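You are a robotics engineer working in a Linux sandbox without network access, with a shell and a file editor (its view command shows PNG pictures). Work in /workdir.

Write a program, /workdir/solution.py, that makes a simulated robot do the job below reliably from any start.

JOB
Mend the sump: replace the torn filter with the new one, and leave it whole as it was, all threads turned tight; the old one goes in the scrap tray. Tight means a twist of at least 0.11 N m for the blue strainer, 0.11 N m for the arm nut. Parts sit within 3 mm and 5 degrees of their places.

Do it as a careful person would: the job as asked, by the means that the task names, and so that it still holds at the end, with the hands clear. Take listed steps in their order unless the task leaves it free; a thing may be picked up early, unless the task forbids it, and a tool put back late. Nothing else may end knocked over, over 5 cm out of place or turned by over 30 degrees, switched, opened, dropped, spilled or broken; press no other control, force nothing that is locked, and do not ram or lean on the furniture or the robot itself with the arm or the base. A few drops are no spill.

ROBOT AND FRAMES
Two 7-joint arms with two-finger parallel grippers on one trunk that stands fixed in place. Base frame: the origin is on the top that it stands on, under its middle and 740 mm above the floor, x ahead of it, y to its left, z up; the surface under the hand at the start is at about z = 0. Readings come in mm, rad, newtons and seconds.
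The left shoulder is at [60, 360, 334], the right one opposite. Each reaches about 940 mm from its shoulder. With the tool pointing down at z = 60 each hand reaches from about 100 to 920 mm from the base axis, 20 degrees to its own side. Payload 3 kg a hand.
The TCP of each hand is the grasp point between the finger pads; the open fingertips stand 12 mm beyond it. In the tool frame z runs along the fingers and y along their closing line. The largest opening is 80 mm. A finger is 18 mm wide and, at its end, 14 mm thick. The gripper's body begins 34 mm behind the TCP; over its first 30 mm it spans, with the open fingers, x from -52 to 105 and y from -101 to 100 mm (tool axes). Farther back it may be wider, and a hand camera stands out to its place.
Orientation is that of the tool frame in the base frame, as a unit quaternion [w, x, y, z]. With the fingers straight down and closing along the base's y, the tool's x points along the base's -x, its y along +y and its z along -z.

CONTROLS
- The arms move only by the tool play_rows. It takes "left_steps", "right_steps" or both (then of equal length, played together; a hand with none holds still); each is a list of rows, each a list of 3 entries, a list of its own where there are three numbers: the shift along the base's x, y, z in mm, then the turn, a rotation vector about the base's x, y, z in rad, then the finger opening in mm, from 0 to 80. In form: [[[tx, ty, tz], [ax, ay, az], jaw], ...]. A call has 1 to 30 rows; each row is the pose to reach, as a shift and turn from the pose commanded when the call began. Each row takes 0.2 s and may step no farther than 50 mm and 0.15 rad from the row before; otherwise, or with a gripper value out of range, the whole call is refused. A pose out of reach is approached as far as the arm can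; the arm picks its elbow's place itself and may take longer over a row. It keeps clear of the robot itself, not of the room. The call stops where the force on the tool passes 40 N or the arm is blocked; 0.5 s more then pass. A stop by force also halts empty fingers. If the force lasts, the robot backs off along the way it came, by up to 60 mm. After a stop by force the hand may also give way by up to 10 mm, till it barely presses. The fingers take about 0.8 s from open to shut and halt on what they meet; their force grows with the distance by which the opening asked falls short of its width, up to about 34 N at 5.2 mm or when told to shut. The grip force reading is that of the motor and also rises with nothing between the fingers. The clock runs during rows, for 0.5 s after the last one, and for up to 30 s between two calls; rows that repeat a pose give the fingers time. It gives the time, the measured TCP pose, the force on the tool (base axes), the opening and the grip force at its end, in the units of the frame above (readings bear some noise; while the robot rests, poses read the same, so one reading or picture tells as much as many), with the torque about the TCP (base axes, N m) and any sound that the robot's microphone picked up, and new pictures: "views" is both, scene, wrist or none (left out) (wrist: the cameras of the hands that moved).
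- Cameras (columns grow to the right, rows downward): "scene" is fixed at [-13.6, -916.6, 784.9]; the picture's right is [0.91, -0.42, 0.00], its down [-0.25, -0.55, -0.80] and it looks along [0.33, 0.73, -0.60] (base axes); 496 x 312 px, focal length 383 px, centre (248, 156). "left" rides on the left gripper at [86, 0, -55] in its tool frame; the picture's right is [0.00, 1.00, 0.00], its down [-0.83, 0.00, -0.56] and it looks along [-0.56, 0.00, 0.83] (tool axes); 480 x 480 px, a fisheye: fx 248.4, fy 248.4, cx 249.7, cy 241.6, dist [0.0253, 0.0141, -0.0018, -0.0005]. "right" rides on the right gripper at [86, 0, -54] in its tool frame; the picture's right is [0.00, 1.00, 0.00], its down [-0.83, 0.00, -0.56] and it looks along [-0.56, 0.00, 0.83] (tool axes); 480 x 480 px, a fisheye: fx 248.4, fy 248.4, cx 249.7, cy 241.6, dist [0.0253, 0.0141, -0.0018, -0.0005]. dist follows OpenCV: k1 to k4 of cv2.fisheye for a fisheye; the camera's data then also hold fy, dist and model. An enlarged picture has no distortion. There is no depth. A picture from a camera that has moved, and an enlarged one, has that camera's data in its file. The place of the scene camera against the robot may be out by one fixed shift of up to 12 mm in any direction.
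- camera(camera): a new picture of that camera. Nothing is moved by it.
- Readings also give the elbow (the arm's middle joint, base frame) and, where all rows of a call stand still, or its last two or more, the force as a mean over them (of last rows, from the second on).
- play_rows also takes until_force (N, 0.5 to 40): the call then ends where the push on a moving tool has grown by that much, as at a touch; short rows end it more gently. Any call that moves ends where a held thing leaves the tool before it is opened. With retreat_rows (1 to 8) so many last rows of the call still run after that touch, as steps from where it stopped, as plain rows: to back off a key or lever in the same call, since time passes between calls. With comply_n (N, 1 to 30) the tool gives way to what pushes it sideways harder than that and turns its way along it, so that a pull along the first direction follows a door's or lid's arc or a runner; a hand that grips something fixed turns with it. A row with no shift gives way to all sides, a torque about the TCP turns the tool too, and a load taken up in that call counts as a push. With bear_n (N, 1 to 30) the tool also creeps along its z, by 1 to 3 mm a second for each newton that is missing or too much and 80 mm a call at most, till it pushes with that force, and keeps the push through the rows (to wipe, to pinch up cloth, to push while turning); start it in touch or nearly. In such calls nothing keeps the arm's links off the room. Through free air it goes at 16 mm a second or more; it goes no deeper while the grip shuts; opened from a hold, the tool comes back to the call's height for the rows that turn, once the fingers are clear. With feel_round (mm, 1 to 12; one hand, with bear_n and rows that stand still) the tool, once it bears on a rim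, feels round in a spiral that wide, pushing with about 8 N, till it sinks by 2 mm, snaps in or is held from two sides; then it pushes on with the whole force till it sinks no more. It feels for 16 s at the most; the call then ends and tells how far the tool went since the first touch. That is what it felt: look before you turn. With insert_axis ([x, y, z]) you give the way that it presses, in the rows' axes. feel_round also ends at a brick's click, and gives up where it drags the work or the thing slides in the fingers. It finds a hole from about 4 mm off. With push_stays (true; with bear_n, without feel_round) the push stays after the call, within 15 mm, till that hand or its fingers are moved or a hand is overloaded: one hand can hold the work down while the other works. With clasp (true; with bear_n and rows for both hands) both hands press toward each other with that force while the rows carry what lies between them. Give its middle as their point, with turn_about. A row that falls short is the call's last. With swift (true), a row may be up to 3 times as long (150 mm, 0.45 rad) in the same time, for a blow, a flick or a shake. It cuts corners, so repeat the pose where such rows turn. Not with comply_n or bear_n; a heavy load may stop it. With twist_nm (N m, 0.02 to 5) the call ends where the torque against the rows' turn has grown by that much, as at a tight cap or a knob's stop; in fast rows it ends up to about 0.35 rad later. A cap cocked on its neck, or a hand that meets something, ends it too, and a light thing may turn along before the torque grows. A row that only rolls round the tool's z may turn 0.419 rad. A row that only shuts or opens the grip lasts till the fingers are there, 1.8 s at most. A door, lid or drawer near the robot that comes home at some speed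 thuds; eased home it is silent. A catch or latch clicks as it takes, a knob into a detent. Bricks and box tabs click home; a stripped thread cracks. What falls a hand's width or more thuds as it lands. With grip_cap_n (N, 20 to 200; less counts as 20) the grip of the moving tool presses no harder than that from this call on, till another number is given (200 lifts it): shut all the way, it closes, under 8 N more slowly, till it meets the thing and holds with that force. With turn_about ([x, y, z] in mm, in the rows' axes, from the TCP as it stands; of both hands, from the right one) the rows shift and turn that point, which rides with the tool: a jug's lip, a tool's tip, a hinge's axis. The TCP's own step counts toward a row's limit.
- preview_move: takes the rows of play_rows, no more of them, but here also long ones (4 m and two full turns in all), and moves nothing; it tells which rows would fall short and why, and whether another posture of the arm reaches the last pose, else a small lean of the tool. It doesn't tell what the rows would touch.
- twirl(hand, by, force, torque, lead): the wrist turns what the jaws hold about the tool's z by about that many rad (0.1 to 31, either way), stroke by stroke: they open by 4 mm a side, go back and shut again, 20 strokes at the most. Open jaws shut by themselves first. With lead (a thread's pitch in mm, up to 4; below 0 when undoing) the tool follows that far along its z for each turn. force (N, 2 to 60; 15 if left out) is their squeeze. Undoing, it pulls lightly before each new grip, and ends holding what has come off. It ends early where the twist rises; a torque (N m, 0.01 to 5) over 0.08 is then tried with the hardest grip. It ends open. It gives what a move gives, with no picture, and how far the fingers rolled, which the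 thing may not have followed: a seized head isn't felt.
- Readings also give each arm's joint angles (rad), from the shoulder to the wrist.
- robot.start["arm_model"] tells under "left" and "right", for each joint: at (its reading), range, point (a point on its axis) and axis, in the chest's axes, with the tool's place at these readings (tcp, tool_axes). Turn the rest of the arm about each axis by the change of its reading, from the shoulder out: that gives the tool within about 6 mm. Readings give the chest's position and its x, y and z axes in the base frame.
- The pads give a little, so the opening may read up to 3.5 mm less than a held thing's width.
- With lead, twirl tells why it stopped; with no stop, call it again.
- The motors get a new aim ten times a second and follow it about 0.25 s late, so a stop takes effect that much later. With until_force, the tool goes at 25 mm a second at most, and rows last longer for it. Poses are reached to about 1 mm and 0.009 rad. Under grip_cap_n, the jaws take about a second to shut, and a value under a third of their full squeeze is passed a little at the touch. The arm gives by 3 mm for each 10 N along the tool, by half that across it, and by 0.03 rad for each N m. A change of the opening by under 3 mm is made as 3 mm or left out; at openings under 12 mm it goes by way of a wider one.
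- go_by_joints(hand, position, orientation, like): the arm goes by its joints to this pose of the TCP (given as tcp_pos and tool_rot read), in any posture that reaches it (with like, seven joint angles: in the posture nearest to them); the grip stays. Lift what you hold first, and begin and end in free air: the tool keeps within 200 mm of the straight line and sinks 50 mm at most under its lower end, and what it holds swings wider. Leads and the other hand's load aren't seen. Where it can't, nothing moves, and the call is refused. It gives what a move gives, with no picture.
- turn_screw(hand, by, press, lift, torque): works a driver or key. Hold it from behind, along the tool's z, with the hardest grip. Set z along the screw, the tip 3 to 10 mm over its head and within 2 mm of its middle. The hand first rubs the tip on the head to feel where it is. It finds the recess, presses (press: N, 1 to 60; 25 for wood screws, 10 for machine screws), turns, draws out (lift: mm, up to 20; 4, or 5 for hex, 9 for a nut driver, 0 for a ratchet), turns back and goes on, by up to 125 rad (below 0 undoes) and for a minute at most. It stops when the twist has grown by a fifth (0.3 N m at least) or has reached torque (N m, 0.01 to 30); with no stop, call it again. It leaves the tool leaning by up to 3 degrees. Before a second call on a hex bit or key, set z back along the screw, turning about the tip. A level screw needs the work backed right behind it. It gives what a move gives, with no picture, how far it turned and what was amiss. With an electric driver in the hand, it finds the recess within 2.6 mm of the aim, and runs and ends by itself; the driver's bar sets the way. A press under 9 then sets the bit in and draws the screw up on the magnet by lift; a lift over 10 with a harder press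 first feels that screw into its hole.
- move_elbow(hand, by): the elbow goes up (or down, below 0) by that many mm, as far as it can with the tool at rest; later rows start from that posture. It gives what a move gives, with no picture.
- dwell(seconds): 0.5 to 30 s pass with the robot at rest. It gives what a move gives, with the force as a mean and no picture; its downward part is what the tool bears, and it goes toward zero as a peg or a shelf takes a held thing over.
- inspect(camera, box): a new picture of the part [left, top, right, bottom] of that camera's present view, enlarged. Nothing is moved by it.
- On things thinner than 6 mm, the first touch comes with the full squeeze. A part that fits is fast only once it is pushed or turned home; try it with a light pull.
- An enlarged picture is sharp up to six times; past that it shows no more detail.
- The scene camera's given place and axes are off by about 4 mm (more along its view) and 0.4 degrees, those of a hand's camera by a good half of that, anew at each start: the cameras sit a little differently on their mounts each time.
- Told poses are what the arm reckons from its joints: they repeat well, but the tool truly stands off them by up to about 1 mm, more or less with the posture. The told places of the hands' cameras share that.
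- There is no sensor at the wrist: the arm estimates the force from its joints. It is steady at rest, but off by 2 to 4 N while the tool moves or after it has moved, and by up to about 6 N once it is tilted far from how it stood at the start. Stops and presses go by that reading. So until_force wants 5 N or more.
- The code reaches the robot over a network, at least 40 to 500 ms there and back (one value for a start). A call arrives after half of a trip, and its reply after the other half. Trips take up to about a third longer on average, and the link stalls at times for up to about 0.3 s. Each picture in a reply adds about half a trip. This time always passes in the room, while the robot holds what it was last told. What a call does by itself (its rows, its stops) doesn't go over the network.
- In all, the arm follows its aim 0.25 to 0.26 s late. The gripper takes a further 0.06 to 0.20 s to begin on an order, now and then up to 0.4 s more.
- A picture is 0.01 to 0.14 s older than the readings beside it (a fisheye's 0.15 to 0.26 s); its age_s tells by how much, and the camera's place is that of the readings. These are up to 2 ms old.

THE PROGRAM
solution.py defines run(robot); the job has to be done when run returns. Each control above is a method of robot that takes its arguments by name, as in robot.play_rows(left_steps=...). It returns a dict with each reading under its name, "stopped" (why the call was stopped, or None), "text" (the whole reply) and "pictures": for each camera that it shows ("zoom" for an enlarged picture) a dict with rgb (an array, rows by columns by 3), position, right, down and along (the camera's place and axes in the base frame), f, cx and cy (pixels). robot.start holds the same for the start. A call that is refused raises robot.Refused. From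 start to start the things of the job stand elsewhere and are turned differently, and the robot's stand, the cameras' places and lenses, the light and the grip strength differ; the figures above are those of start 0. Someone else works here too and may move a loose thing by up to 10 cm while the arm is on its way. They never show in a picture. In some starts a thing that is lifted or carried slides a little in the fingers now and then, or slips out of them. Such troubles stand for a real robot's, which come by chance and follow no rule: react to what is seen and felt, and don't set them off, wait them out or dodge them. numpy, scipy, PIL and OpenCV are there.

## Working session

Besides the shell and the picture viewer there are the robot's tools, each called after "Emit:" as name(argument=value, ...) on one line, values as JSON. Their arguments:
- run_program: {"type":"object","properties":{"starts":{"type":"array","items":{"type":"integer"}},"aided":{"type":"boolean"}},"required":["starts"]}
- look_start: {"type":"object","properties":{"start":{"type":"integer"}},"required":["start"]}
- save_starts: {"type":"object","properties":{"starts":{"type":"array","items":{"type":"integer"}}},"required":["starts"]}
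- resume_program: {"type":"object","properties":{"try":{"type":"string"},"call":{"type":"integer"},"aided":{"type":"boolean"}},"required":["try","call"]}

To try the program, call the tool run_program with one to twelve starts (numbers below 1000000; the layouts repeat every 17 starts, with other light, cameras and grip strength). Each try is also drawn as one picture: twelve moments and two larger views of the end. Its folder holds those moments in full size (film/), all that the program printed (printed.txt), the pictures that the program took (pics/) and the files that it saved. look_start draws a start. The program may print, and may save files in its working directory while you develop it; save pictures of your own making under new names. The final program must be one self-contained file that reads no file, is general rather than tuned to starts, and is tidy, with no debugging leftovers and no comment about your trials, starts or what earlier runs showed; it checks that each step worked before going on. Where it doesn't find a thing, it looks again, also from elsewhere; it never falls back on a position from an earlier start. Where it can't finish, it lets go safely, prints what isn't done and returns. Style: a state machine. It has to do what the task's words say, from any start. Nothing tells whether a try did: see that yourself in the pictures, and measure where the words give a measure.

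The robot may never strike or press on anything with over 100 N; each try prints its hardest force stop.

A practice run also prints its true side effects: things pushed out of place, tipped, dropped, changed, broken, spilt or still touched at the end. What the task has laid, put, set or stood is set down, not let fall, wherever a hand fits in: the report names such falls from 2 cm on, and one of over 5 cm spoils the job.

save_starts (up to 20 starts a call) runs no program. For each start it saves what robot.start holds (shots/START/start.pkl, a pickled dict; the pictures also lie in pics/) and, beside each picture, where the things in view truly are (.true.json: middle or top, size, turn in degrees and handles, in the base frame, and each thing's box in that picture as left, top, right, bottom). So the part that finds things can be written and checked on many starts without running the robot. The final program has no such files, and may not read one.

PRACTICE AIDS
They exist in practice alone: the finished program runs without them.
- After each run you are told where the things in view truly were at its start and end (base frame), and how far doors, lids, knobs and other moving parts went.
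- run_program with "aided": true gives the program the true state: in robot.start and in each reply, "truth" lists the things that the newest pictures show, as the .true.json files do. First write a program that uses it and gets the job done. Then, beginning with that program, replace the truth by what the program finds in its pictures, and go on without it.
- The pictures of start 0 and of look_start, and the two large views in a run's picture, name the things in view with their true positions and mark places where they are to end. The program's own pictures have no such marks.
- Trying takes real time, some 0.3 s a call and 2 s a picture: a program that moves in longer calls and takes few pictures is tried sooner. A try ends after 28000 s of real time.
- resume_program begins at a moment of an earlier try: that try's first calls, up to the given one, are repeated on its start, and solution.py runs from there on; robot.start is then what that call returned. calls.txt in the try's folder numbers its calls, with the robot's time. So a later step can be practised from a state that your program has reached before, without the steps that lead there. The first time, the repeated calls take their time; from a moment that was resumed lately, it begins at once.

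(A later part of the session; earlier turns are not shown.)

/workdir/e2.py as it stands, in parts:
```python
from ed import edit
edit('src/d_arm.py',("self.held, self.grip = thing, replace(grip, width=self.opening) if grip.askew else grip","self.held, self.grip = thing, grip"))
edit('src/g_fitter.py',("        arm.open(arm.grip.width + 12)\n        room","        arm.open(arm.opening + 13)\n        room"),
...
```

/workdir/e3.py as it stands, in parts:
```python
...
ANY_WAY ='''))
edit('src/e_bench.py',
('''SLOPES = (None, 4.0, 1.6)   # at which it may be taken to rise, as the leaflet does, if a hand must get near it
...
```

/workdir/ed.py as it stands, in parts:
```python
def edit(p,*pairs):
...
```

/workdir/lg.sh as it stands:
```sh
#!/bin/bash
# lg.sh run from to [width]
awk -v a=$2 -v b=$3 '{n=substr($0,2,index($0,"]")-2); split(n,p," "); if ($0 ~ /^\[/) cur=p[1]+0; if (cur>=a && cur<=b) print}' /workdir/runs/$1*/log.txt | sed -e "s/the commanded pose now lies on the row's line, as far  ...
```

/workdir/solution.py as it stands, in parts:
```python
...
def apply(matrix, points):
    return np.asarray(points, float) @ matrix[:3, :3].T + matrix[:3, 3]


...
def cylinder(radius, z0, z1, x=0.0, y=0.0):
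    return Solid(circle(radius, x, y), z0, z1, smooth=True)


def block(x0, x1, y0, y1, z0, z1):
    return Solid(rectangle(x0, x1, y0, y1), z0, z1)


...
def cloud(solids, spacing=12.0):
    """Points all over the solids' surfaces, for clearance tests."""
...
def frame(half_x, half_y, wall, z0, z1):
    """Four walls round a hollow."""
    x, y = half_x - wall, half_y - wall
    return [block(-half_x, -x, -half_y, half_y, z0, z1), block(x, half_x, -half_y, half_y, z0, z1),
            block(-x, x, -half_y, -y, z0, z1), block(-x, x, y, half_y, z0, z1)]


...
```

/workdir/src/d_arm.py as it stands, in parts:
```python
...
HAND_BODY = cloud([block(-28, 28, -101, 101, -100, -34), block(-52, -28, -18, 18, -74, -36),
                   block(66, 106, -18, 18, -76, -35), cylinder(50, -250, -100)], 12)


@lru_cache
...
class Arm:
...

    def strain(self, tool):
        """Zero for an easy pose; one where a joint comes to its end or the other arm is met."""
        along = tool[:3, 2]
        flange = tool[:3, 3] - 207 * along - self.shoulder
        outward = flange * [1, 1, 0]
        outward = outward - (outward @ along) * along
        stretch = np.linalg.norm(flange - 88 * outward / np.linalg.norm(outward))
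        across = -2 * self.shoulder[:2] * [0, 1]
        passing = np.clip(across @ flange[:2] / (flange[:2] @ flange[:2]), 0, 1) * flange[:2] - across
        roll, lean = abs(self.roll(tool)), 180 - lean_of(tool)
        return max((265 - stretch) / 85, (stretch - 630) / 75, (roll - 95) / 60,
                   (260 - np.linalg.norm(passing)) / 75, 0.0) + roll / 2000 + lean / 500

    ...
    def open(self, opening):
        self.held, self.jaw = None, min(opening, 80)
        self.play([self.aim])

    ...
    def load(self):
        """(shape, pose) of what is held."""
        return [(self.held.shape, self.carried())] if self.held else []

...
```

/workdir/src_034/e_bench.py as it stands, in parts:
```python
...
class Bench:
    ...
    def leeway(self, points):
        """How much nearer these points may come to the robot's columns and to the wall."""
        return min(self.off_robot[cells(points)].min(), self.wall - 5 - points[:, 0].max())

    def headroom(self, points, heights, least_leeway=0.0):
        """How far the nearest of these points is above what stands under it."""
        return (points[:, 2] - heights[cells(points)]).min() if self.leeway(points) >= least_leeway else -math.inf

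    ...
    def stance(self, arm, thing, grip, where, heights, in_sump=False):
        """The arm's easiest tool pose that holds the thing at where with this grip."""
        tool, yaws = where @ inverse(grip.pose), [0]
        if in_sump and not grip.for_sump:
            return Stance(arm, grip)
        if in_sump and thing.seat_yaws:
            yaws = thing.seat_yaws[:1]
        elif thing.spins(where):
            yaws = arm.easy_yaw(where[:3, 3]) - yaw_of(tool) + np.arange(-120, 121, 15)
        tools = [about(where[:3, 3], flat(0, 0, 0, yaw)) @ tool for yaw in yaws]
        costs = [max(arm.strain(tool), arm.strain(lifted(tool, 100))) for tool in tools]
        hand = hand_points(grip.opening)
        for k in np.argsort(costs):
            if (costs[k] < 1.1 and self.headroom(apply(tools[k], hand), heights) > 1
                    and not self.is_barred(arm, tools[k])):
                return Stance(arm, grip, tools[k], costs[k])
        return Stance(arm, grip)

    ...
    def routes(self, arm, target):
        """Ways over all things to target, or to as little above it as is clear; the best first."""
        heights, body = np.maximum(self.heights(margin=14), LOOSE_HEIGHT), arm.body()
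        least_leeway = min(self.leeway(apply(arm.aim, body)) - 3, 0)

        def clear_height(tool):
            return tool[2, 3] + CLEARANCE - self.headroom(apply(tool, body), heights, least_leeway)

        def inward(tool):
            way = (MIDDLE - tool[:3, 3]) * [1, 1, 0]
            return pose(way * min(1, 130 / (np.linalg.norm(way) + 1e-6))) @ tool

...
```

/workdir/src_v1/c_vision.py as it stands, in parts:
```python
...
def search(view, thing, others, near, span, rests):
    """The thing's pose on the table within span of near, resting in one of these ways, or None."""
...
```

Emit:
run_program(starts=[0,1,3,7,9,11,60,62], aided=true)

```text
start 0: the program ran to its end; ended at 1035 s after 649 calls; force stops 0; side effects: none; picture: runs/036_start0/film.png
truly, at the start (base frame, mm): filter middle [252.0, -309.0, 29.0], turned 118.0 degrees; steel screen middle [320.0, -50.0, 81.0], turned -90.0 degrees; spray arm middle [320.0, -95.0, 123.0], turned -90.0 degrees; blue strainer middle [320.0, -10.0, 72.0], turned -90.0 degrees; arm nut middle [320.0, -95.0, 146.0], turned -90.0 degrees; scrap tray top [361.0, -405.0, 4.0], turned -95.0 degrees; sump leaflet middle [564.0, 181.0, 133.0], turned -84.0 degrees; scrap tray middle [361.0, -405.0, 14.0], turned -95.0 degrees
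truly, at the end (base frame, mm): steel screen middle [321.0, -50.0, 81.0], turned -90.0 degrees; spray arm middle [321.0, -94.0, 123.0], turned -90.0 degrees; blue strainer middle [320.0, -10.0, 72.0], turned -6.0 degrees; arm nut middle [320.0, -95.0, 146.0], turned -2.0 degrees; torn filter middle [362.0, -407.0, 33.0], turned -109.0 degrees; scrap tray top [361.0, -405.0, 4.0], turned -95.0 degrees; sump leaflet middle [564.0, 181.0, 133.0], turned -84.0 degrees
iner l free [-0.06, -0.03, -0.01, -0.01] tests [0.51, 0.38] yaw -6.0 -7.0 undo -0.45 -5.0 again [0.5, 0.44] -6.0
 nut l free [0.0, -0.01, 0.0, 0.02] tests [0.77, 0.68] yaw -2.0 -2.0 undo -0.27 4.0 again [0.78, 0.64] -2.0
@649 CHECK : The sump is mended.

start 1: the program ran to its end; ended at 1149 s after 660 calls; force stops 0; side effects: none; picture: runs/036_start1/film.png
truly, at the start (base frame, mm): filter middle [148.0, -210.0, 29.0], turned 145.0 degrees; steel screen middle [370.0, -100.0, 81.0], turned -90.0 degrees; spray arm middle [370.0, -145.0, 123.0], turned -90.0 degrees; blue strainer middle [370.0, -60.0, 72.0], turned -90.0 degrees; arm nut middle [370.0, -145.0, 146.0], turned -90.0 degrees; scrap tray top [469.0, -356.0, 4.0], turned -59.0 degrees; sump leaflet middle [603.0, 118.0, 133.0], turned -87.0 degrees; scrap tray middle [469.0, -356.0, 14.0], turned -59.0 degrees
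truly, at the end (base frame, mm): steel screen middle [370.0, -101.0, 81.0], turned -90.0 degrees; spray arm middle [370.0, -144.0, 123.0], turned -90.0 degrees; blue strainer middle [370.0, -60.0, 72.0], turned -6.0 degrees; arm nut middle [370.0, -145.0, 146.0], turned 7.0 degrees; torn filter middle [469.0, -357.0, 33.0], turned -139.0 degrees; scrap tray top [469.0, -356.0, 4.0], turned -59.0 degrees; scrap tray middle [469.0, -356.0, 14.0], turned -59.0 degrees
iner l free [-0.02, 0.03, 0.0, 0.03] tests [0.42, 0.45] yaw -6.0 -6.0 undo -0.53 -3.0 again [0.26, 0.38] -6.0
 nut l free [0.01, 0.0, 0.02, 0.0] tests [0.01, 0.5, 0.52] yaw 7.0 7.0 undo -0.23 14.0 again [0.49, 0.45] 7.0
@660 CHECK : The sump is mended.

start 3: the program ran to its end; ended at 1347 s after 788 calls; force stops 1, the hardest at 40 N; side effects: none; picture: runs/036_start3/film.png
truly, at the start (base frame, mm): filter middle [245.0, -350.0, 29.0], turned 87.0 degrees; steel screen middle [370.0, -150.0, 81.0], turned -90.0 degrees; spray arm middle [370.0, -195.0, 123.0], turned -90.0 degrees; blue strainer middle [370.0, -110.0, 72.0], turned -90.0 degrees; arm nut middle [370.0, -195.0, 146.0], turned -90.0 degrees; scrap tray top [523.0, -362.0, 4.0], turned -125.0 degrees; sump leaflet middle [586.0, 138.0, 133.0], turned -90.0 degrees
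truly, at the end (base frame, mm): steel screen middle [371.0, -151.0, 81.0], turned -90.0 degrees; spray arm middle [371.0, -195.0, 123.0], turned -90.0 degrees; blue strainer middle [370.0, -110.0, 72.0], turned 67.0 degrees; arm nut middle [370.0, -195.0, 146.0], turned 6.0 degrees; torn filter middle [525.0, -363.0, 33.0], turned 115.0 degrees; scrap tray top [523.0, -362.0, 4.0], turned -125.0 degrees; sump leaflet middle [587.0, 138.0, 133.0], turned -90.0 degrees; scrap tray middle [523.0, -362.0, 14.0], turned -125.0 degrees
@257 SCRAP torn filter: Trouble: the torn filter slipped in the right hand.
@298 SET_RIGHT torn filter: Trouble: the torn filter slipped in the right hand.
@446 PUT_IN blue strainer: Trouble: the blue strainer slipped in the left hand.
@479 PUT_IN blue strainer: Trouble: there is no clear way for the left hand.
@485 PUT_IN blue strainer: Trouble: there is no clear way for the left hand.
iner l free [0.0, -0.02, 0.07, -0.01] tests [0.76, 0.34] yaw 68.0 67.0 undo -0.84 71.0 again [0.64, 0.71] 67.0
 nut l free [0.0, 0.0, -0.01, 0.02] tests [0.65, 0.63] yaw 6.0 6.0 undo -0.16 11.0 again [0.63, 0.65] 6.0
@788 CHECK : The sump is mended.

start 7: the program ran to its end; ended at 1085 s after 649 calls; force stops 0; side effects: none; picture: runs/036_start7/film.png
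truly, at the start (base frame, mm): filter middle [235.0, -485.0, 29.0], turned 67.0 degrees; steel screen middle [370.0, -200.0, 81.0], turned -90.0 degrees; spray arm middle [370.0, -245.0, 123.0], turned -90.0 degrees; blue strainer middle [370.0, -160.0, 72.0], turned -90.0 degrees; arm nut middle [370.0, -245.0, 146.0], turned -90.0 degrees; scrap tray top [479.0, -492.0, 4.0], turned -106.0 degrees; scrap tray middle [479.0, -492.0, 14.0], turned -106.0 degrees; sump leaflet middle [577.0, 149.0, 133.0], turned -72.0 degrees
truly, at the end (base frame, mm): steel screen middle [370.0, -200.0, 81.0], turned -90.0 degrees; spray arm middle [370.0, -244.0, 123.0], turned -90.0 degrees; blue strainer middle [370.0, -160.0, 72.0], turned 9.0 degrees; arm nut middle [370.0, -245.0, 146.0], turned 3.0 degrees; torn filter middle [482.0, -493.0, 33.0], turned -161.0 degrees; scrap tray top [479.0, -492.0, 4.0], turned -106.0 degrees; sump leaflet middle [577.0, 149.0, 133.0], turned -72.0 degrees
iner l free [0.3, 0.04, -0.03, -0.02] tests [0.62, 0.43] yaw 9.0 9.0 undo -0.61 14.0 again [0.18, 0.48] 9.0
 nut l free [0.02, -0.07, 0.0, 0.01] tests [0.42, 0.51] yaw 3.0 3.0 undo -0.22 10.0 again [0.45, 0.29] 3.0
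@649 CHECK : The sump is mended.

start 9: the program ran to its end; ended at 1091 s after 649 calls; force stops 0; side effects: none; picture: runs/036_start9/film.png
truly, at the start (base frame, mm): filter middle [307.0, -406.0, 29.0], turned 92.0 degrees; steel screen middle [320.0, -50.0, 81.0], turned -90.0 degrees; spray arm middle [320.0, -95.0, 123.0], turned -90.0 degrees; blue strainer middle [320.0, -10.0, 72.0], turned -90.0 degrees; arm nut middle [320.0, -95.0, 146.0], turned -90.0 degrees; scrap tray top [478.0, -289.0, 4.0], turned -94.0 degrees; sump leaflet middle [550.0, 148.0, 133.0], turned -84.0 degrees; scrap tray middle [478.0, -289.0, 14.0], turned -94.0 degrees
truly, at the end (base frame, mm): steel screen middle [320.0, -51.0, 81.0], turned -90.0 degrees; spray arm middle [320.0, -94.0, 123.0], turned -90.0 degrees; blue strainer middle [320.0, -10.0, 72.0], turned -96.0 degrees; arm nut middle [320.0, -95.0, 146.0], turned 0.0 degrees; torn filter middle [481.0, -289.0, 33.0], turned 5.0 degrees; scrap tray top [478.0, -289.0, 4.0], turned -94.0 degrees; sump leaflet middle [550.0, 148.0, 133.0], turned -84.0 degrees; scrap tray middle [478.0, -289.0, 14.0], turned -94.0 degrees
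iner l free [-0.01, 0.0, -0.03, -0.02] tests [0.41, 0.4] yaw -96.0 -96.0 undo -0.6 -92.0 again [0.47, 0.43] -96.0
 nut l free [0.01, 0.01, 0.02, 0.06] tests [0.57, 0.55] yaw 0.0 0.0 undo -0.21 7.0 again [0.6, 0.63] 0.0
@649 CHECK : The sump is mended.

start 11: the program ran to its end; ended at 1094 s after 643 calls; force stops 0; side effects: none; picture: runs/036_start11/film.png
truly, at the start (base frame, mm): filter middle [80.0, -187.0, 29.0], turned -116.0 degrees; steel screen middle [320.0, -50.0, 81.0], turned -90.0 degrees; spray arm middle [320.0, -95.0, 123.0], turned -90.0 degrees; blue strainer middle [320.0, -10.0, 72.0], turned -90.0 degrees; arm nut middle [320.0, -95.0, 146.0], turned -90.0 degrees; scrap tray top [391.0, -289.0, 4.0], turned 62.0 degrees; sump leaflet middle [513.0, 285.0, 133.0], turned -86.0 degrees; scrap tray middle [391.0, -289.0, 14.0], turned 62.0 degrees
truly, at the end (base frame, mm): steel screen middle [320.0, -50.0, 81.0], turned -90.0 degrees; spray arm middle [320.0, -94.0, 123.0], turned -90.0 degrees; blue strainer middle [320.0, -10.0, 72.0], turned -95.0 degrees; arm nut middle [320.0, -95.0, 146.0], turned -1.0 degrees; torn filter middle [394.0, -290.0, 33.0], turned -107.0 degrees; scrap tray top [391.0, -289.0, 4.0], turned 62.0 degrees; sump leaflet middle [514.0, 286.0, 133.0], turned -86.0 degrees
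@252 PUT_IN filter: Trouble: the fingers met something on their way down to the filter.
iner l free [-0.01, -0.01, 0.0, -0.01] tests [0.54, 0.5] yaw -95.0 -96.0 undo -0.54 -93.0 again [0.52, 0.23] -95.0
 nut l free [-0.04, -0.02, -0.02, 0.01] tests [0.56, 0.58] yaw -1.0 -1.0 undo -0.16 3.0 again [0.62, 0.61] -1.0
@643 CHECK : The sump is mended.

start 60: the program ran to its end; ended at 1012 s after 639 calls; force stops 0; side effects: none; picture: runs/036_start60/film.png
truly, at the start (base frame, mm): filter middle [307.0, -406.0, 29.0], turned 92.0 degrees; steel screen middle [320.0, -50.0, 81.0], turned -90.0 degrees; spray arm middle [320.0, -95.0, 123.0], turned -90.0 degrees; blue strainer middle [320.0, -10.0, 72.0], turned -90.0 degrees; arm nut middle [320.0, -95.0, 146.0], turned -90.0 degrees; scrap tray top [478.0, -289.0, 4.0], turned -94.0 degrees; sump leaflet middle [550.0, 148.0, 133.0], turned -84.0 degrees; scrap tray middle [478.0, -289.0, 14.0], turned -94.0 degrees
truly, at the end (base frame, mm): steel screen middle [321.0, -50.0, 81.0], turned -90.0 degrees; spray arm middle [320.0, -95.0, 123.0], turned -90.0 degrees; blue strainer middle [320.0, -10.0, 72.0], turned -6.0 degrees; arm nut middle [320.0, -95.0, 146.0], turned 4.0 degrees; torn filter middle [478.0, -290.0, 33.0], turned 6.0 degrees; scrap tray top [478.0, -289.0, 4.0], turned -94.0 degrees; sump leaflet middle [550.0, 148.0, 133.0], turned -84.0 degrees; scrap tray middle [478.0, -289.0, 14.0], turned -94.0 degrees
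@287 PUT_IN filter: Trouble: the filter isn't where it was.
iner l free [0.0, -0.03, -0.01, -0.02] tests [0.65, 0.39] yaw -6.0 -6.0 undo -0.7 -4.0 again [0.58, 0.57] -6.0
 nut r free [0.01, 0.02, 0.01, 0.0] tests [0.65, 0.66] yaw 4.0 4.0 undo -0.27 8.0 again [0.43, 0.56] 4.0
@639 CHECK : The sump is mended.

start 62: the program ran to its end; ended at 1044 s after 612 calls; force stops 0; side effects: none; picture: runs/036_start62/film.png
truly, at the start (base frame, mm): filter middle [80.0, -187.0, 29.0], turned -116.0 degrees; steel screen middle [320.0, -50.0, 81.0], turned -90.0 degrees; spray arm middle [320.0, -95.0, 123.0], turned -90.0 degrees; blue strainer middle [320.0, -10.0, 72.0], turned -90.0 degrees; arm nut middle [320.0, -95.0, 146.0], turned -90.0 degrees; scrap tray top [391.0, -289.0, 4.0], turned 62.0 degrees; sump leaflet middle [513.0, 285.0, 133.0], turned -86.0 degrees; scrap tray middle [391.0, -289.0, 14.0], turned 62.0 degrees
truly, at the end (base frame, mm): steel screen middle [320.0, -50.0, 81.0], turned -90.0 degrees; spray arm middle [320.0, -94.0, 123.0], turned -90.0 degrees; blue strainer middle [320.0, -10.0, 72.0], turned -97.0 degrees; arm nut middle [320.0, -95.0, 146.0], turned 5.0 degrees; torn filter middle [393.0, -289.0, 33.0], turned -107.0 degrees; scrap tray top [391.0, -289.0, 4.0], turned 62.0 degrees; sump leaflet middle [525.0, 308.0, 133.0], turned -83.0 degrees
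iner l free [0.0, -0.02, -0.02, -0.02] tests [0.45, 0.27] yaw -96.0 -97.0 undo -0.51 -95.0 again [0.39, 0.37] -97.0
 nut l free [-0.07, 0.01, 0.01, -0.01] tests [0.48, 0.47] yaw 5.0 5.0 undo -0.2 10.0 again [0.52, 0.52] 5.0
@612 CHECK : The sump is mended.
```

```bash
cd /workdir && cat > leaf.py <<'EOF'
import sys,glob,pickle
for r in sys.argv[1:]:
    last=None; lastn=None
    for f in sorted(glob.glob(f'/workdir/runs/{r}/v*.pkl')):
        v=pickle.load(open(f,'rb')); t=v['truth'].get('sump leaflet')
        if not t: continue
        c=(t['centre'],t['yaw'],t.get('tilt'))
        if last is None or max(abs(a-b) for a,b in zip(c[0],last[0]))>0.5: print(r,'after',lastn,'at',f[-7:-4],v['state'],c)
        last,lastn=c,f[-7:-4]
EOF
python3 leaf.py 036_start62 036_start11 033_start11 036_start3
```

```text
036_start62 after None at 009 SURVEY  ([513.0, 285.0, 133.0], -86.0, 0)
036_start62 after 257 at 265 PUT_IN filter ([525.0, 308.0, 133.0], -83.0, 0)
036_start11 after None at 009 SURVEY  ([513.0, 285.0, 133.0], -86.0, 0)
036_start11 after 287 at 295 PUT_IN filter ([514.0, 286.0, 133.0], -86.0, 0)
033_start11 after None at 009 SURVEY  ([513.0, 285.0, 133.0], -86.0, 0)
033_start11 after 262 at 270 PUT_IN filter ([514.0, 290.0, 133.0], -86.0, 0)
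036_start3 after None at 009 SURVEY  ([586.0, 138.0, 133.0], -90.0, 0)
036_start3 after 442 at 450 FIND blue strainer ([587.0, 138.0, 133.0], -90.0, 0)
```

```bash
cd /workdir && ./lg.sh 036_start62 244 266 210 | grep -v "locate\|photo\|seen_in"; ./lg.sh 036_start3 440 450 210 | grep -v "locate\|photo\|seen_in"
```

```text
[245 442.9] follow l 11 (78.8 -186.0 159.9 y-148.1 l35.1) F [-0.7,2.02,-0.61] Tz 0.22 o 68.3 J [0.2,0.7,1.2,2.4,-0.1,0.3,-1.3] 
[246 442.9] sight [left,filter:(79.4 -187.6 0.0 y22.5 l0.0)] -> None 1.4s TRUE [80.0,-187.0,29.0] y-116.0 t0 [0.0,57.0]
[248 446.5] follow l 5 (78.4 -186.3 104.8 y-148.1 l35.2) F [-1.3,1.91,-0.27] Tz 0.24 o 68.3 J [0.3,0.8,1.0,2.4,-0.1,0.2,-1.3] 
[249 446.5] sight [left,filter:(79.4 -187.4 0.0 y47.5 l0.0)] -> None 0.9s TRUE [80.0,-187.0,29.0] y-116.0 t0 [0.0,57.0]
[250 449.1] follow l 4 (79.5 -187.3 76.9 y-148.1 l35.2) F [0.1,2.2,-0.9] Tz 0.25 o 68.3 J [0.4,0.8,1.0,2.4,-0.2,0.2,-1.3] 
[251 452.0] feel l 11 {uf: 7.0} (79.7 -187.6 50.2 y-148.1 l35.2) F [-1.6,1.1,0.5] Tz 0.38 o 68.3 J [0.4,0.9,0.9,2.3,-0.2,0.1,-1.3] 
[252 453.9] shut_on l 2 (79.4 -187.8 50.3 y-148.1 l34.9) F [-0.98,1.58,-0.05] Tz 0.34 o 47.9 J [0.4,0.9,0.9,2.3,-0.2,0.1,-1.3] 
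[254 456.4] feel l 7 {uf: 20} (79.3 -187.5 62.3 y-148.1 l34.8) F [-0.4,1.7,0.0] Tz 0.19 o 47.9 J [0.4,0.8,0.9,2.3,-0.2,0.1,-1.3] 
[254 456.4] spot [filter:None,(0.0 0.0 0.0 y-0.0 l0.0),[<left (79.4 -187.4 50.0 y-148.0 l35.0) 0.38>,<left (319.8 -9.6 64.0 y-90.2 l0.0) 0.00>],[ 79.4 -187.4 62. ]] -> (530.0 -90.0 0.0 y-0.0 l0.0) 0.9s
[256 463.3] follow l 25 (529.4 -93.3 127.6 y-134.1 l34.9) F [0.0,1.51,-0.44] Tz 0.27 o 47.9 J [-0.2,1.0,1.0,1.8,-0.2,0.9,-1.6] ['the left wrist leant on something,up to 26 N']
[258 468.5] feel l 28 {uf: 7.0} (530.3 -89.8 50.4 y-133.7 l35.0) F [-0.3,2.4,1.0] Tz 0.32 o 47.9 J [-0.1,1.1,0.9,1.7,-0.3,0.8,-1.7] ['the left wrist leant on something,up to 38 N','hardest press of base,trunk o
[259 469.6] open l 1 (530.2 -89.8 50.3 y-133.7 l35.0) F [-0.4,2.18,0.62] Tz 0.32 o 61.1 J [-0.1,1.1,0.9,1.7,-0.3,0.8,-1.7] ['hardest press of base,trunk or arm so far: 38 N']
[260 470.9] feel l 3 {uf: 5} (530.1 -90.0 46.6 y-133.7 l35.0) F [-0.9,2.3,1.1] Tz 0.31 o 61.1 J [-0.1,1.1,0.9,1.7,-0.3,0.8,-1.7] ['hardest press of base,trunk or arm so far: 38 N']
[261 471.9] open l 1 (530.1 -90.0 46.5 y-133.7 l35.0) F [-0.86,2.17,1.11] Tz 0.29 o 74.9 J [-0.1,1.1,0.9,1.7,-0.3,0.8,-1.7] ['hardest press of base,trunk or arm so far: 38 N']
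[262 475.0] feel l 12 {uf: 12} (530.1 -89.8 78.9 y-133.7 l35.0) F [0.3,1.2,0.0] Tz 0.06 o 74.9 J [-0.2,1.0,0.9,1.7,-0.2,0.8,-1.6] ['hardest press of base,trunk or arm so far: 38 N']
[264 476.9] follow l 5 (529.9 -90.0 110.1 y-133.7 l35.0) F [-0.39,1.48,0.53] Tz 0.2 o 74.9 J [-0.2,1.0,1.0,1.8,-0.2,0.8,-1.6] ['hardest press of base,trunk or arm so far: 38 N']
[265 476.9] sight [left,filter:(529.4 -90.5 0.0 y90.4 l0.0)] -> None 0.7s TRUE [531.0,-90.0,29.0] y-101.0 t0 [0.0,57.0]
[265 476.9] set_down [left,(530.0 -90.0 0.0 y-0.0 l0.0)] -> None 1.3s
[265 476.9] plan [filter:(529.4 -90.5 0.0 y90.4 l0.0),(319.8 -9.6 12.0 y-0.2 l0.0),True] -> [<left (529.4 -90.5 52.0 y-88.8 l0.0) 0.00>,None] 0.1s
[440 786.5] feel l 10 {uf: 7.0} (389.4 250.9 45.5 y-33.5 l0.2) F [0.5,2.1,0.8] Tz 0.18 o 53.0 J [0.2,0.2,0.1,2.9,-0.1,0.1,-0.2] 
[441 788.0] shut_on l 2 (389.3 250.9 45.6 y-33.5 l0.1) F [0.45,2.12,1.03] Tz 0.19 o 32.4 J [0.2,0.2,0.1,2.9,-0.1,0.1,-0.2] 
[443 790.6] feel l 7 {uf: 20} (389.5 250.7 57.1 y-33.5 l0.2) F [0.5,2.0,-2.6] Tz -0.05 o 32.4 J [0.2,0.1,0.1,2.9,-0.1,0.1,-0.2] 
[443 790.6] fetch [blue strainer:None,(369.2 -109.6 47.0 y0.1 l0.0)] -> left 2.9s
[445 793.0] follow l 18 (382.7 134.7 136.5 y-36.9 l0.3) F [-0.1,2.3,-0.5] Tz -0.02 o 0.0 J [0.3,-0.1,0.3,2.7,0.0,0.5,-0.1] ['heard: thud','row 8: the held thing left the tool; the commanded pose is now the meas
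[446 795.7] after_slip r 0 {'seconds': 2} (-117.7 -740.3 449.7 y-115.0 l0.3) F [0.94,0.26,-1.12] Tz 0.01 o 63.6 J [-2.1,-0.4,0.0,2.2,0.0,1.4,-0.0] 
[446 795.7] PRINT Trouble: the blue strainer slipped in the left hand.
[446 795.7] STATE RECOVER 
[447 798.8] feel l 12 {uf: 12} (382.7 134.8 168.4 y-37.0 l0.2) F [-0.4,2.2,-0.4] Tz 0.13 o 0.0 J [0.3,-0.2,0.3,2.7,0.1,0.6,-0.1] 
[447 798.8] STATE FIND blue strainer
[449 803.2] follow l 16 (382.5 134.9 265.7 y-79.8 l0.1) F [1.39,3.11,-0.15] Tz 0.14 o 0.0 J [0.5,-0.4,0.1,2.7,0.1,0.9,-0.8] 
```

```bash
cd /workdir && for f in $(grep -l "leant\|hardest press" runs/02[4-9]*/log.txt runs/03*/log.txt); do awk -v f=$f '/STATE/{s=$0; sub(/.*STATE /,"",s)} /leant/{l=$0; sub(/ F \[[^]]*\] Tz [^ ]* o [^ ]*/,"",l); sub(/, .hardest.*/,"",l); gsub(/  +/," ",l); gsub(/, /,",",l); if(n++<2) print substr(f,6,11), s, l}' $f; done | cut -c1-220; python3 - <<'EOF'
import pickle
s=pickle.load(open('/workdir/shots/0/start.pkl','rb')); print(s['arm_model']['left'])
EOF
```

```text
027_start45 PUT_IN filter [259 438.2] feel l 21 {'until_force': 7.0} (470.8 -88.8 50.5 y-137.7 l35.0) J [-0.2,1.0,0.9,1.9,-0.3,0.7,-1.6] ['the left wrist leant on something,up to 7 N',"stopped in row 20 (left hand): the 
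036_start11 PUT_IN filter [281 500.6] feel l 11 {'until_force': 7.0} (80.2 -186.7 49.7 y-103.1 l20.0) J [1.2,0.5,0.2,2.4,-0.5,-0.1,0.1] ['the left forearm leant on something,up to 18 N']
036_start62 PUT_IN filter [256 463.3] follow l 25 (529.4 -93.3 127.6 y-134.1 l34.9) J [-0.2,1.0,1.0,1.8,-0.2,0.9,-1.6] ['the left wrist leant on something,up to 26 N']
036_start62 PUT_IN filter [258 468.5] feel l 28 {'until_force': 7.0} (530.3 -89.8 50.4 y-133.7 l35.0) J [-0.1,1.1,0.9,1.7,-0.3,0.8,-1.7] ['the left wrist leant on something,up to 38 N'
{'at': [0.45832, 0.18239, 0.21188, 1.60169, -0.03875, 1.36223, 0.67509], 'range': [[-2.86234, 2.86234], [-1.72788, 1.72788], [-2.86234, 2.86234], [0.10472, 3.03687], [-2.86234, 2.86234], [-0.57596, 3.12414], [-3.64774, 2.07694]], 'point': [[60.0, 360.0, 0.0], [60.0, 360.0, 0.0], [111.4, 334.6, 310.8], [174.9, 284.0, 296.2], [483.5, 41.1, 297.1], [483.5, 41.1, 297.1], [552.2, -13.9, 190.0]], 'axis': [[0.0, 0.0, -1.0], [0.4425, 0.8968, 0.0], [-0.1627, 0.0803, -0.9834], [0.618, 0.7852, -0.0381], [-0.7637, 0.6112, 0.2077], [0.6248, 0.7808, -0.0002], [0.0006, -0.0003, 1.0]], 'slides': [False, False, False, False, False, False, False], 'tcp': [552.1, -13.8, 90.0], 'tool_axes': [[-1.0, -0.0002, 0.0006], [-0.0002, 1.0, 0.0003], [-0.0006, 0.0003, -1.0]]}
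```

```bash
cd /workdir && cat > fk.py <<'EOF'
import pickle,numpy as np,re,sys
from scipy.spatial.transform import Rotation as R
S0=pickle.load(open('/workdir/shots/0/start.pkl','rb'))
def fk(side,q):
    m=S0['arm_model'][side]; T=np.eye(4); pts=[]; axs=[]
    for k in range(7):
        p=np.array(m['point'][k])+S0['chest position']; a=np.array(m['axis'][k]); pts.append(T[:3,:3]@p+T[:3,3]); axs.append(T[:3,:3]@a)
        M=np.eye(4); M[:3,:3]=R.from_rotvec(a*(q[k]-m['at'][k])).as_matrix(); M[:3,3]=p-M[:3,:3]@p; T=T@M
    return np.array(pts+[T[:3,:3]@(np.array(m['tcp'])+S0['chest position'])+T[:3,3]]),np.array(axs)
if __name__=='__main__':
    for run,n in (('036_start62',256),('036_start62',258),('036_start11',280),('036_start11',281),('036_start11',282),('027_start45',259),('036_start62',251)):
        l=[x for x in open(f'/workdir/runs/{run}/log.txt') if x.startswith('[%3d'%n) and ' J [' in x][0]
        q=eval(re.search(r'J (\[.*?\])',l)[1]); P,A=fk('left',q)
        print(run,n,'elbow',P[3].round(),'wrist',P[4].round(),'flange',P[6].round(),'tcp',P[7].round(),'ax5',A[5].round(1))
EOF
python3 fk.py; ./lg.sh 036_start11 240 296 200 | grep -v "locate\|photo\|seen_in" | sed 's/ F \[[^]]*\] Tz [^ ]*//' | cut -c1-170 | grep "plan\|spot\|PRINT\|sight\|leant\|set_down"; python3 - <<'EOF'
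import json,glob
for f in glob.glob('/workdir/shots/11/pics/*scene*true.json'):
    for t in json.load(open(f))['things'] if isinstance(json.load(open(f)),dict) else json.load(open(f)):
        if 'leaflet' in t['name']: print(t)
EOF
```

```text
036_start62 256 elbow [358. 349. 467.] wrist [530.  47. 285.] flange [541. -55. 192.] tcp [493. -93. 114.] ax5 [ 0.5  0.6 -0.6]
036_start62 258 elbow [370. 326. 432.] wrist [539.  35. 230.] flange [560. -66. 137.] tcp [ 520. -105.   54.] ax5 [ 0.6  0.6 -0.6]
036_start11 280 elbow [117. 145. 574.] wrist [ 87. -38. 228.] flange [  53. -148.  151.] tcp [  42. -175.   55.] ax5 [ 1.  -0.3 -0. ]
036_start11 281 elbow [125. 147. 573.] wrist [126. -32. 223.] flange [  94. -148.  154.] tcp [  87. -183.   61.] ax5 [ 1.  -0.3  0. ]
036_start11 282 elbow [125. 147. 573.] wrist [126. -32. 223.] flange [  94. -148.  154.] tcp [  87. -183.   61.] ax5 [ 1.  -0.3  0. ]
027_start45 259 elbow [361. 355. 462.] wrist [512.  74. 233.] flange [537. -25. 139.] tcp [500. -63.  54.] ax5 [ 0.6  0.6 -0.5]
036_start62 251 elbow [292. 192. 490.] wrist [170. -47. 203.] flange [ 151. -165.  134.] tcp [ 103. -201.   54.] ax5 [ 0.8  0.2 -0.6]
[244 435.7] sight [left,torn filter:(394.2 -290.0 4.0 y-176.4 l0.0)] -> None 0.6s TRUE [394.0,-290.0,33.0] y-107.0 t0 [4.0,61.0]
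[244 435.7] set_down [left,(393.7 -289.5 4.0 y61.6 l0.0)] -> None 1.2s
[244 435.7] plan [filter:(79.6 -187.3 0.0 y8.3 l0.0),(320.5 -10.4 12.0 y-0.3 l0.0),True] -> [<left (79.6 -187.3 50.0 y-103.0 l20.0) 0.57>,<left (320.5 -10.4 64.0 y-90.3 l
[247 441.2] sight [left,filter:(80.6 -187.4 0.0 y-15.3 l0.0)] -> None 0.6s TRUE [80.0,-187.0,29.0] y-116.0 t0 [0.0,57.0]
[250 443.9] sight [left,filter:(80.5 -187.2 0.0 y-17.9 l0.0)] -> None 0.9s TRUE [80.0,-187.0,29.0] y-116.0 t0 [0.0,57.0]
[252 448.2] PRINT Trouble: the fingers met something on their way down to the filter.
[269 474.7] plan [filter:(78.5 -187.2 0.0 y13.6 l0.0),(320.5 -10.4 12.0 y-0.3 l0.0),True] -> [<left (78.5 -187.2 50.0 y-103.1 l20.0) 0.57>,<left (320.5 -10.4 64.0 y-90.3 
[276 492.3] sight [left,filter:(80.5 -187.9 0.0 y-27.4 l0.0)] -> None 0.8s TRUE [80.0,-187.0,29.0] y-116.0 t0 [0.0,57.0]
[279 495.3] sight [left,filter:(80.5 -187.1 0.0 y43.8 l0.0)] -> None 1.2s TRUE [80.0,-187.0,29.0] y-116.0 t0 [0.0,57.0]
[281 500.6] feel l 11 {uf: 7.0} (80.2 -186.7 49.7 y-103.1 l20.0) o 68.0 J [1.2,0.5,0.2,2.4,-0.5,-0.1,0.1] ['the left forearm leant on something,up to 18 N']
[284 505.1] spot [filter:None,(0.0 0.0 0.0 y-0.0 l0.0),[<left (80.5 -187.1 50.0 y-103.1 l20.0) 0.57>,<left (320.5 -10.4 64.0 y-90.3 l0.0) 0.00>],[ 80.5 -187.1 62. ]] -> (
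[295 524.9] sight [left,filter:(530.2 -70.3 0.0 y-129.5 l0.0)] -> None 1.0s TRUE [530.0,-71.0,29.0] y-131.0 t0 [0.0,57.0]
[295 524.9] set_down [left,(530.0 -70.0 0.0 y-0.0 l0.0)] -> None 1.5s
[295 524.9] plan [filter:(530.2 -70.3 0.0 y-129.5 l0.0),(320.5 -10.4 12.0 y-0.3 l0.0),True] -> [<left (530.2 -70.3 52.0 y-87.5 l0.0) 0.00>,None] 0.1s
{'name': 'sump leaflet', 'centre': [513.0, 285.0, 133.0], 'size': [420.0, 193.0, 265.0], 'yaw': -86.0, 'tilt': 0, 'foot_top_z': [0.0, 265.0], 'box': [98, 62, 215, 143]}
```

View /workdir/runs/036_start11/film.png

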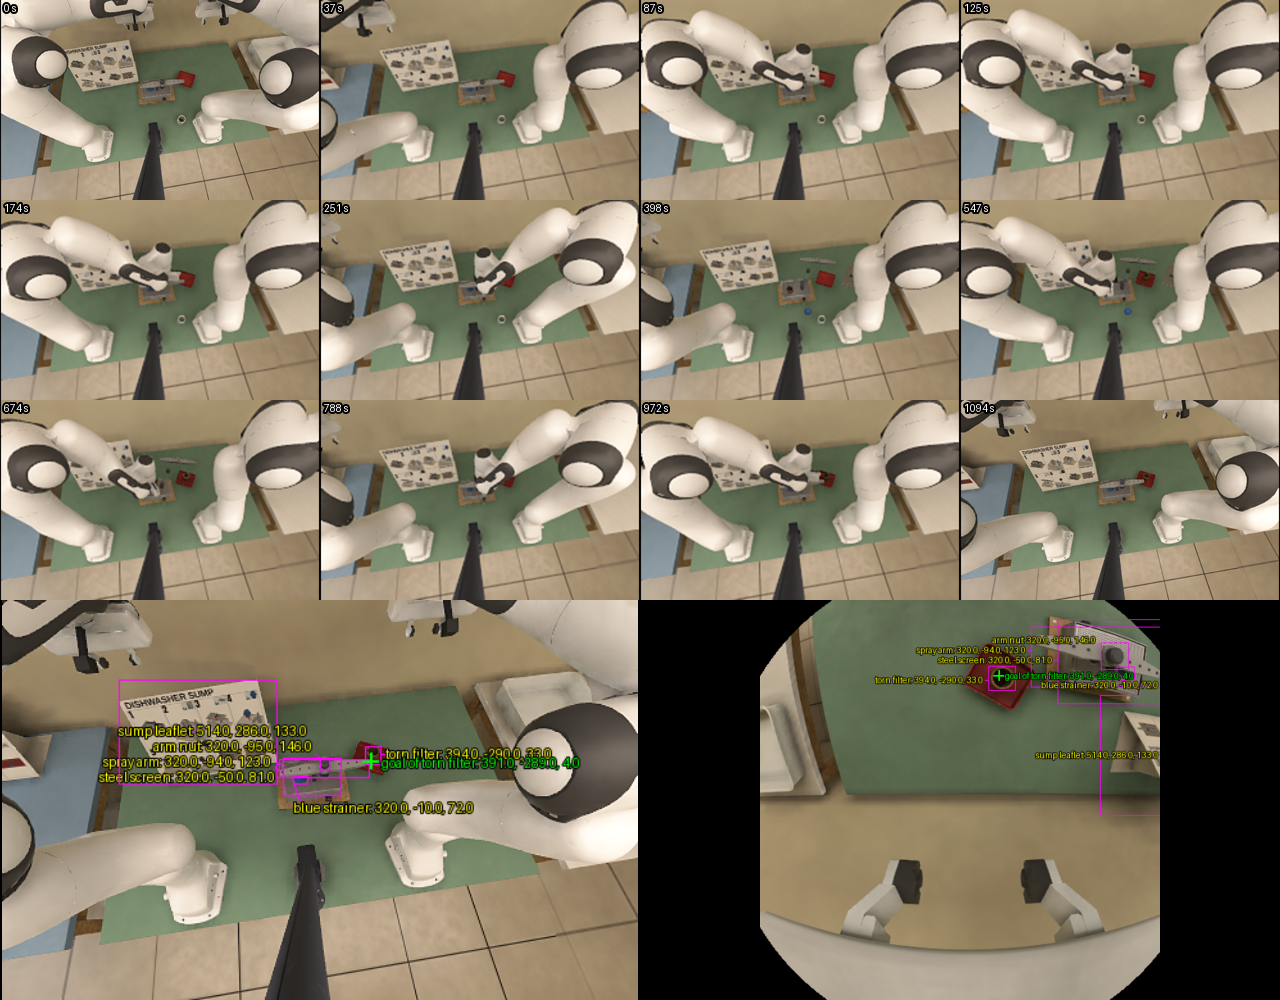

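```bash
cd /workdir && cat t5.py | head -40; cat > e1.py <<'EOF'
from ed import edit
edit('src/d_arm.py',
("""                   block(66, 106, -18, 18, -76, -35), cylinder(50, -250, -100)], 12)
""", """                   block(66, 106, -18, 18, -76, -35), cylinder(50, -250, -100)], 12)
WRIST_BODY = cloud([cylinder(52, -55, 100)], 26)     # its z points to the side where it bulges
"""),
(("    def strain(self, tool):", "        across = "),
'''    def wrist(self, tool):
        """The pose of the wrist's housing, which lies off the tool's axis toward the shoulder."""
        along = tool[:3, 2]
        flange = tool[:3, 3] - 207 * along
        outward = (flange - self.shoulder) * [1, 1, 0]
        outward = outward - (outward @ along) * along
        outward /= np.linalg.norm(outward)
        inner = self.mirror * np.cross(along, outward)
        return np.r_[np.c_[along, outward, inner, flange - 88 * outward], [[0, 0, 0, 1]]]

    def occupied(self, tool, points):
        """These points of the tool's frame and those of the wrist, in the base frame."""
        return np.r_[apply(tool, points), apply(self.wrist(tool), WRIST_BODY)]

    def strain(self, tool):
        """Zero for an easy pose; one where a joint comes to its end or the other arm is met."""
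        flange = tool[:3, 3] - 207 * tool[:3, 2] - self.shoulder
        stretch = np.linalg.norm(self.wrist(tool)[:3, 3] - self.shoulder)
'''))
edit('src/e_bench.py',
("self.headroom(apply(tools[k], hand), heights) > 1", "self.headroom(arm.occupied(tools[k], hand), heights) > 1"),
("self.leeway(apply(arm.aim, body))", "self.leeway(arm.occupied(arm.aim, body))"),
("self.headroom(apply(tool, body), heights, least_leeway)", "self.headroom(arm.occupied(tool, body), heights, least_leeway)"))
EOF
./build.sh; cp solution.py /tmp/sol_old.py; python3 e1.py; ./build.sh
```

```text
from off import *
ims=[]
for f,n in [a.split(':') for a in sys.argv[1:]]:
    j=job_from(f'runs/{f}.pkl'); th=j.things[n]; th.pose=th.last if th.pose is None else th.pose; th.perched=True
    print(f, apply(th.pose,th.middle).round(), th.pose[:3,2].round(2), 'sump', j.sump.pose[:3,3].round())
    j.bench.corner=th.pose[:3,3]; j.bench.slope=1.6; h=j.bench.heights(th); out=[]
    for g in th.grips_now():
        tool=th.pose@inverse(g.pose); pts=apply(tool,hand_points(g.opening)); d=pts[:,2]-h[cells(pts)]; k=np.argmin(d)
        out.append((d[k],'  yaw %4.0f lean %3.0f askew %d'%(yaw_of(tool),180-lean_of(tool),g.askew), 'strain',[float(round(max(a.strain(tool),a.strain(lifted(tool,100))),2)) for a in j.arms], 'head %.0f'%d[k],'at',hand_points(g.opening)[k].round(),pts[k].round(), 'tipped %.0f'%th.tipped(most_upright(th,g))))
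    for o in sorted([o for o in out if o[1][-1]=="0"],key=lambda o:-o[0])[:4]: print(*o[1:])
    ims.append(plan_image(j,[apply(th.pose,th.cloud)])[::2,::2])
cv2.imwrite('/tmp/m.png',np.vstack(ims))
2062 solution.py
2074 solution.py
```

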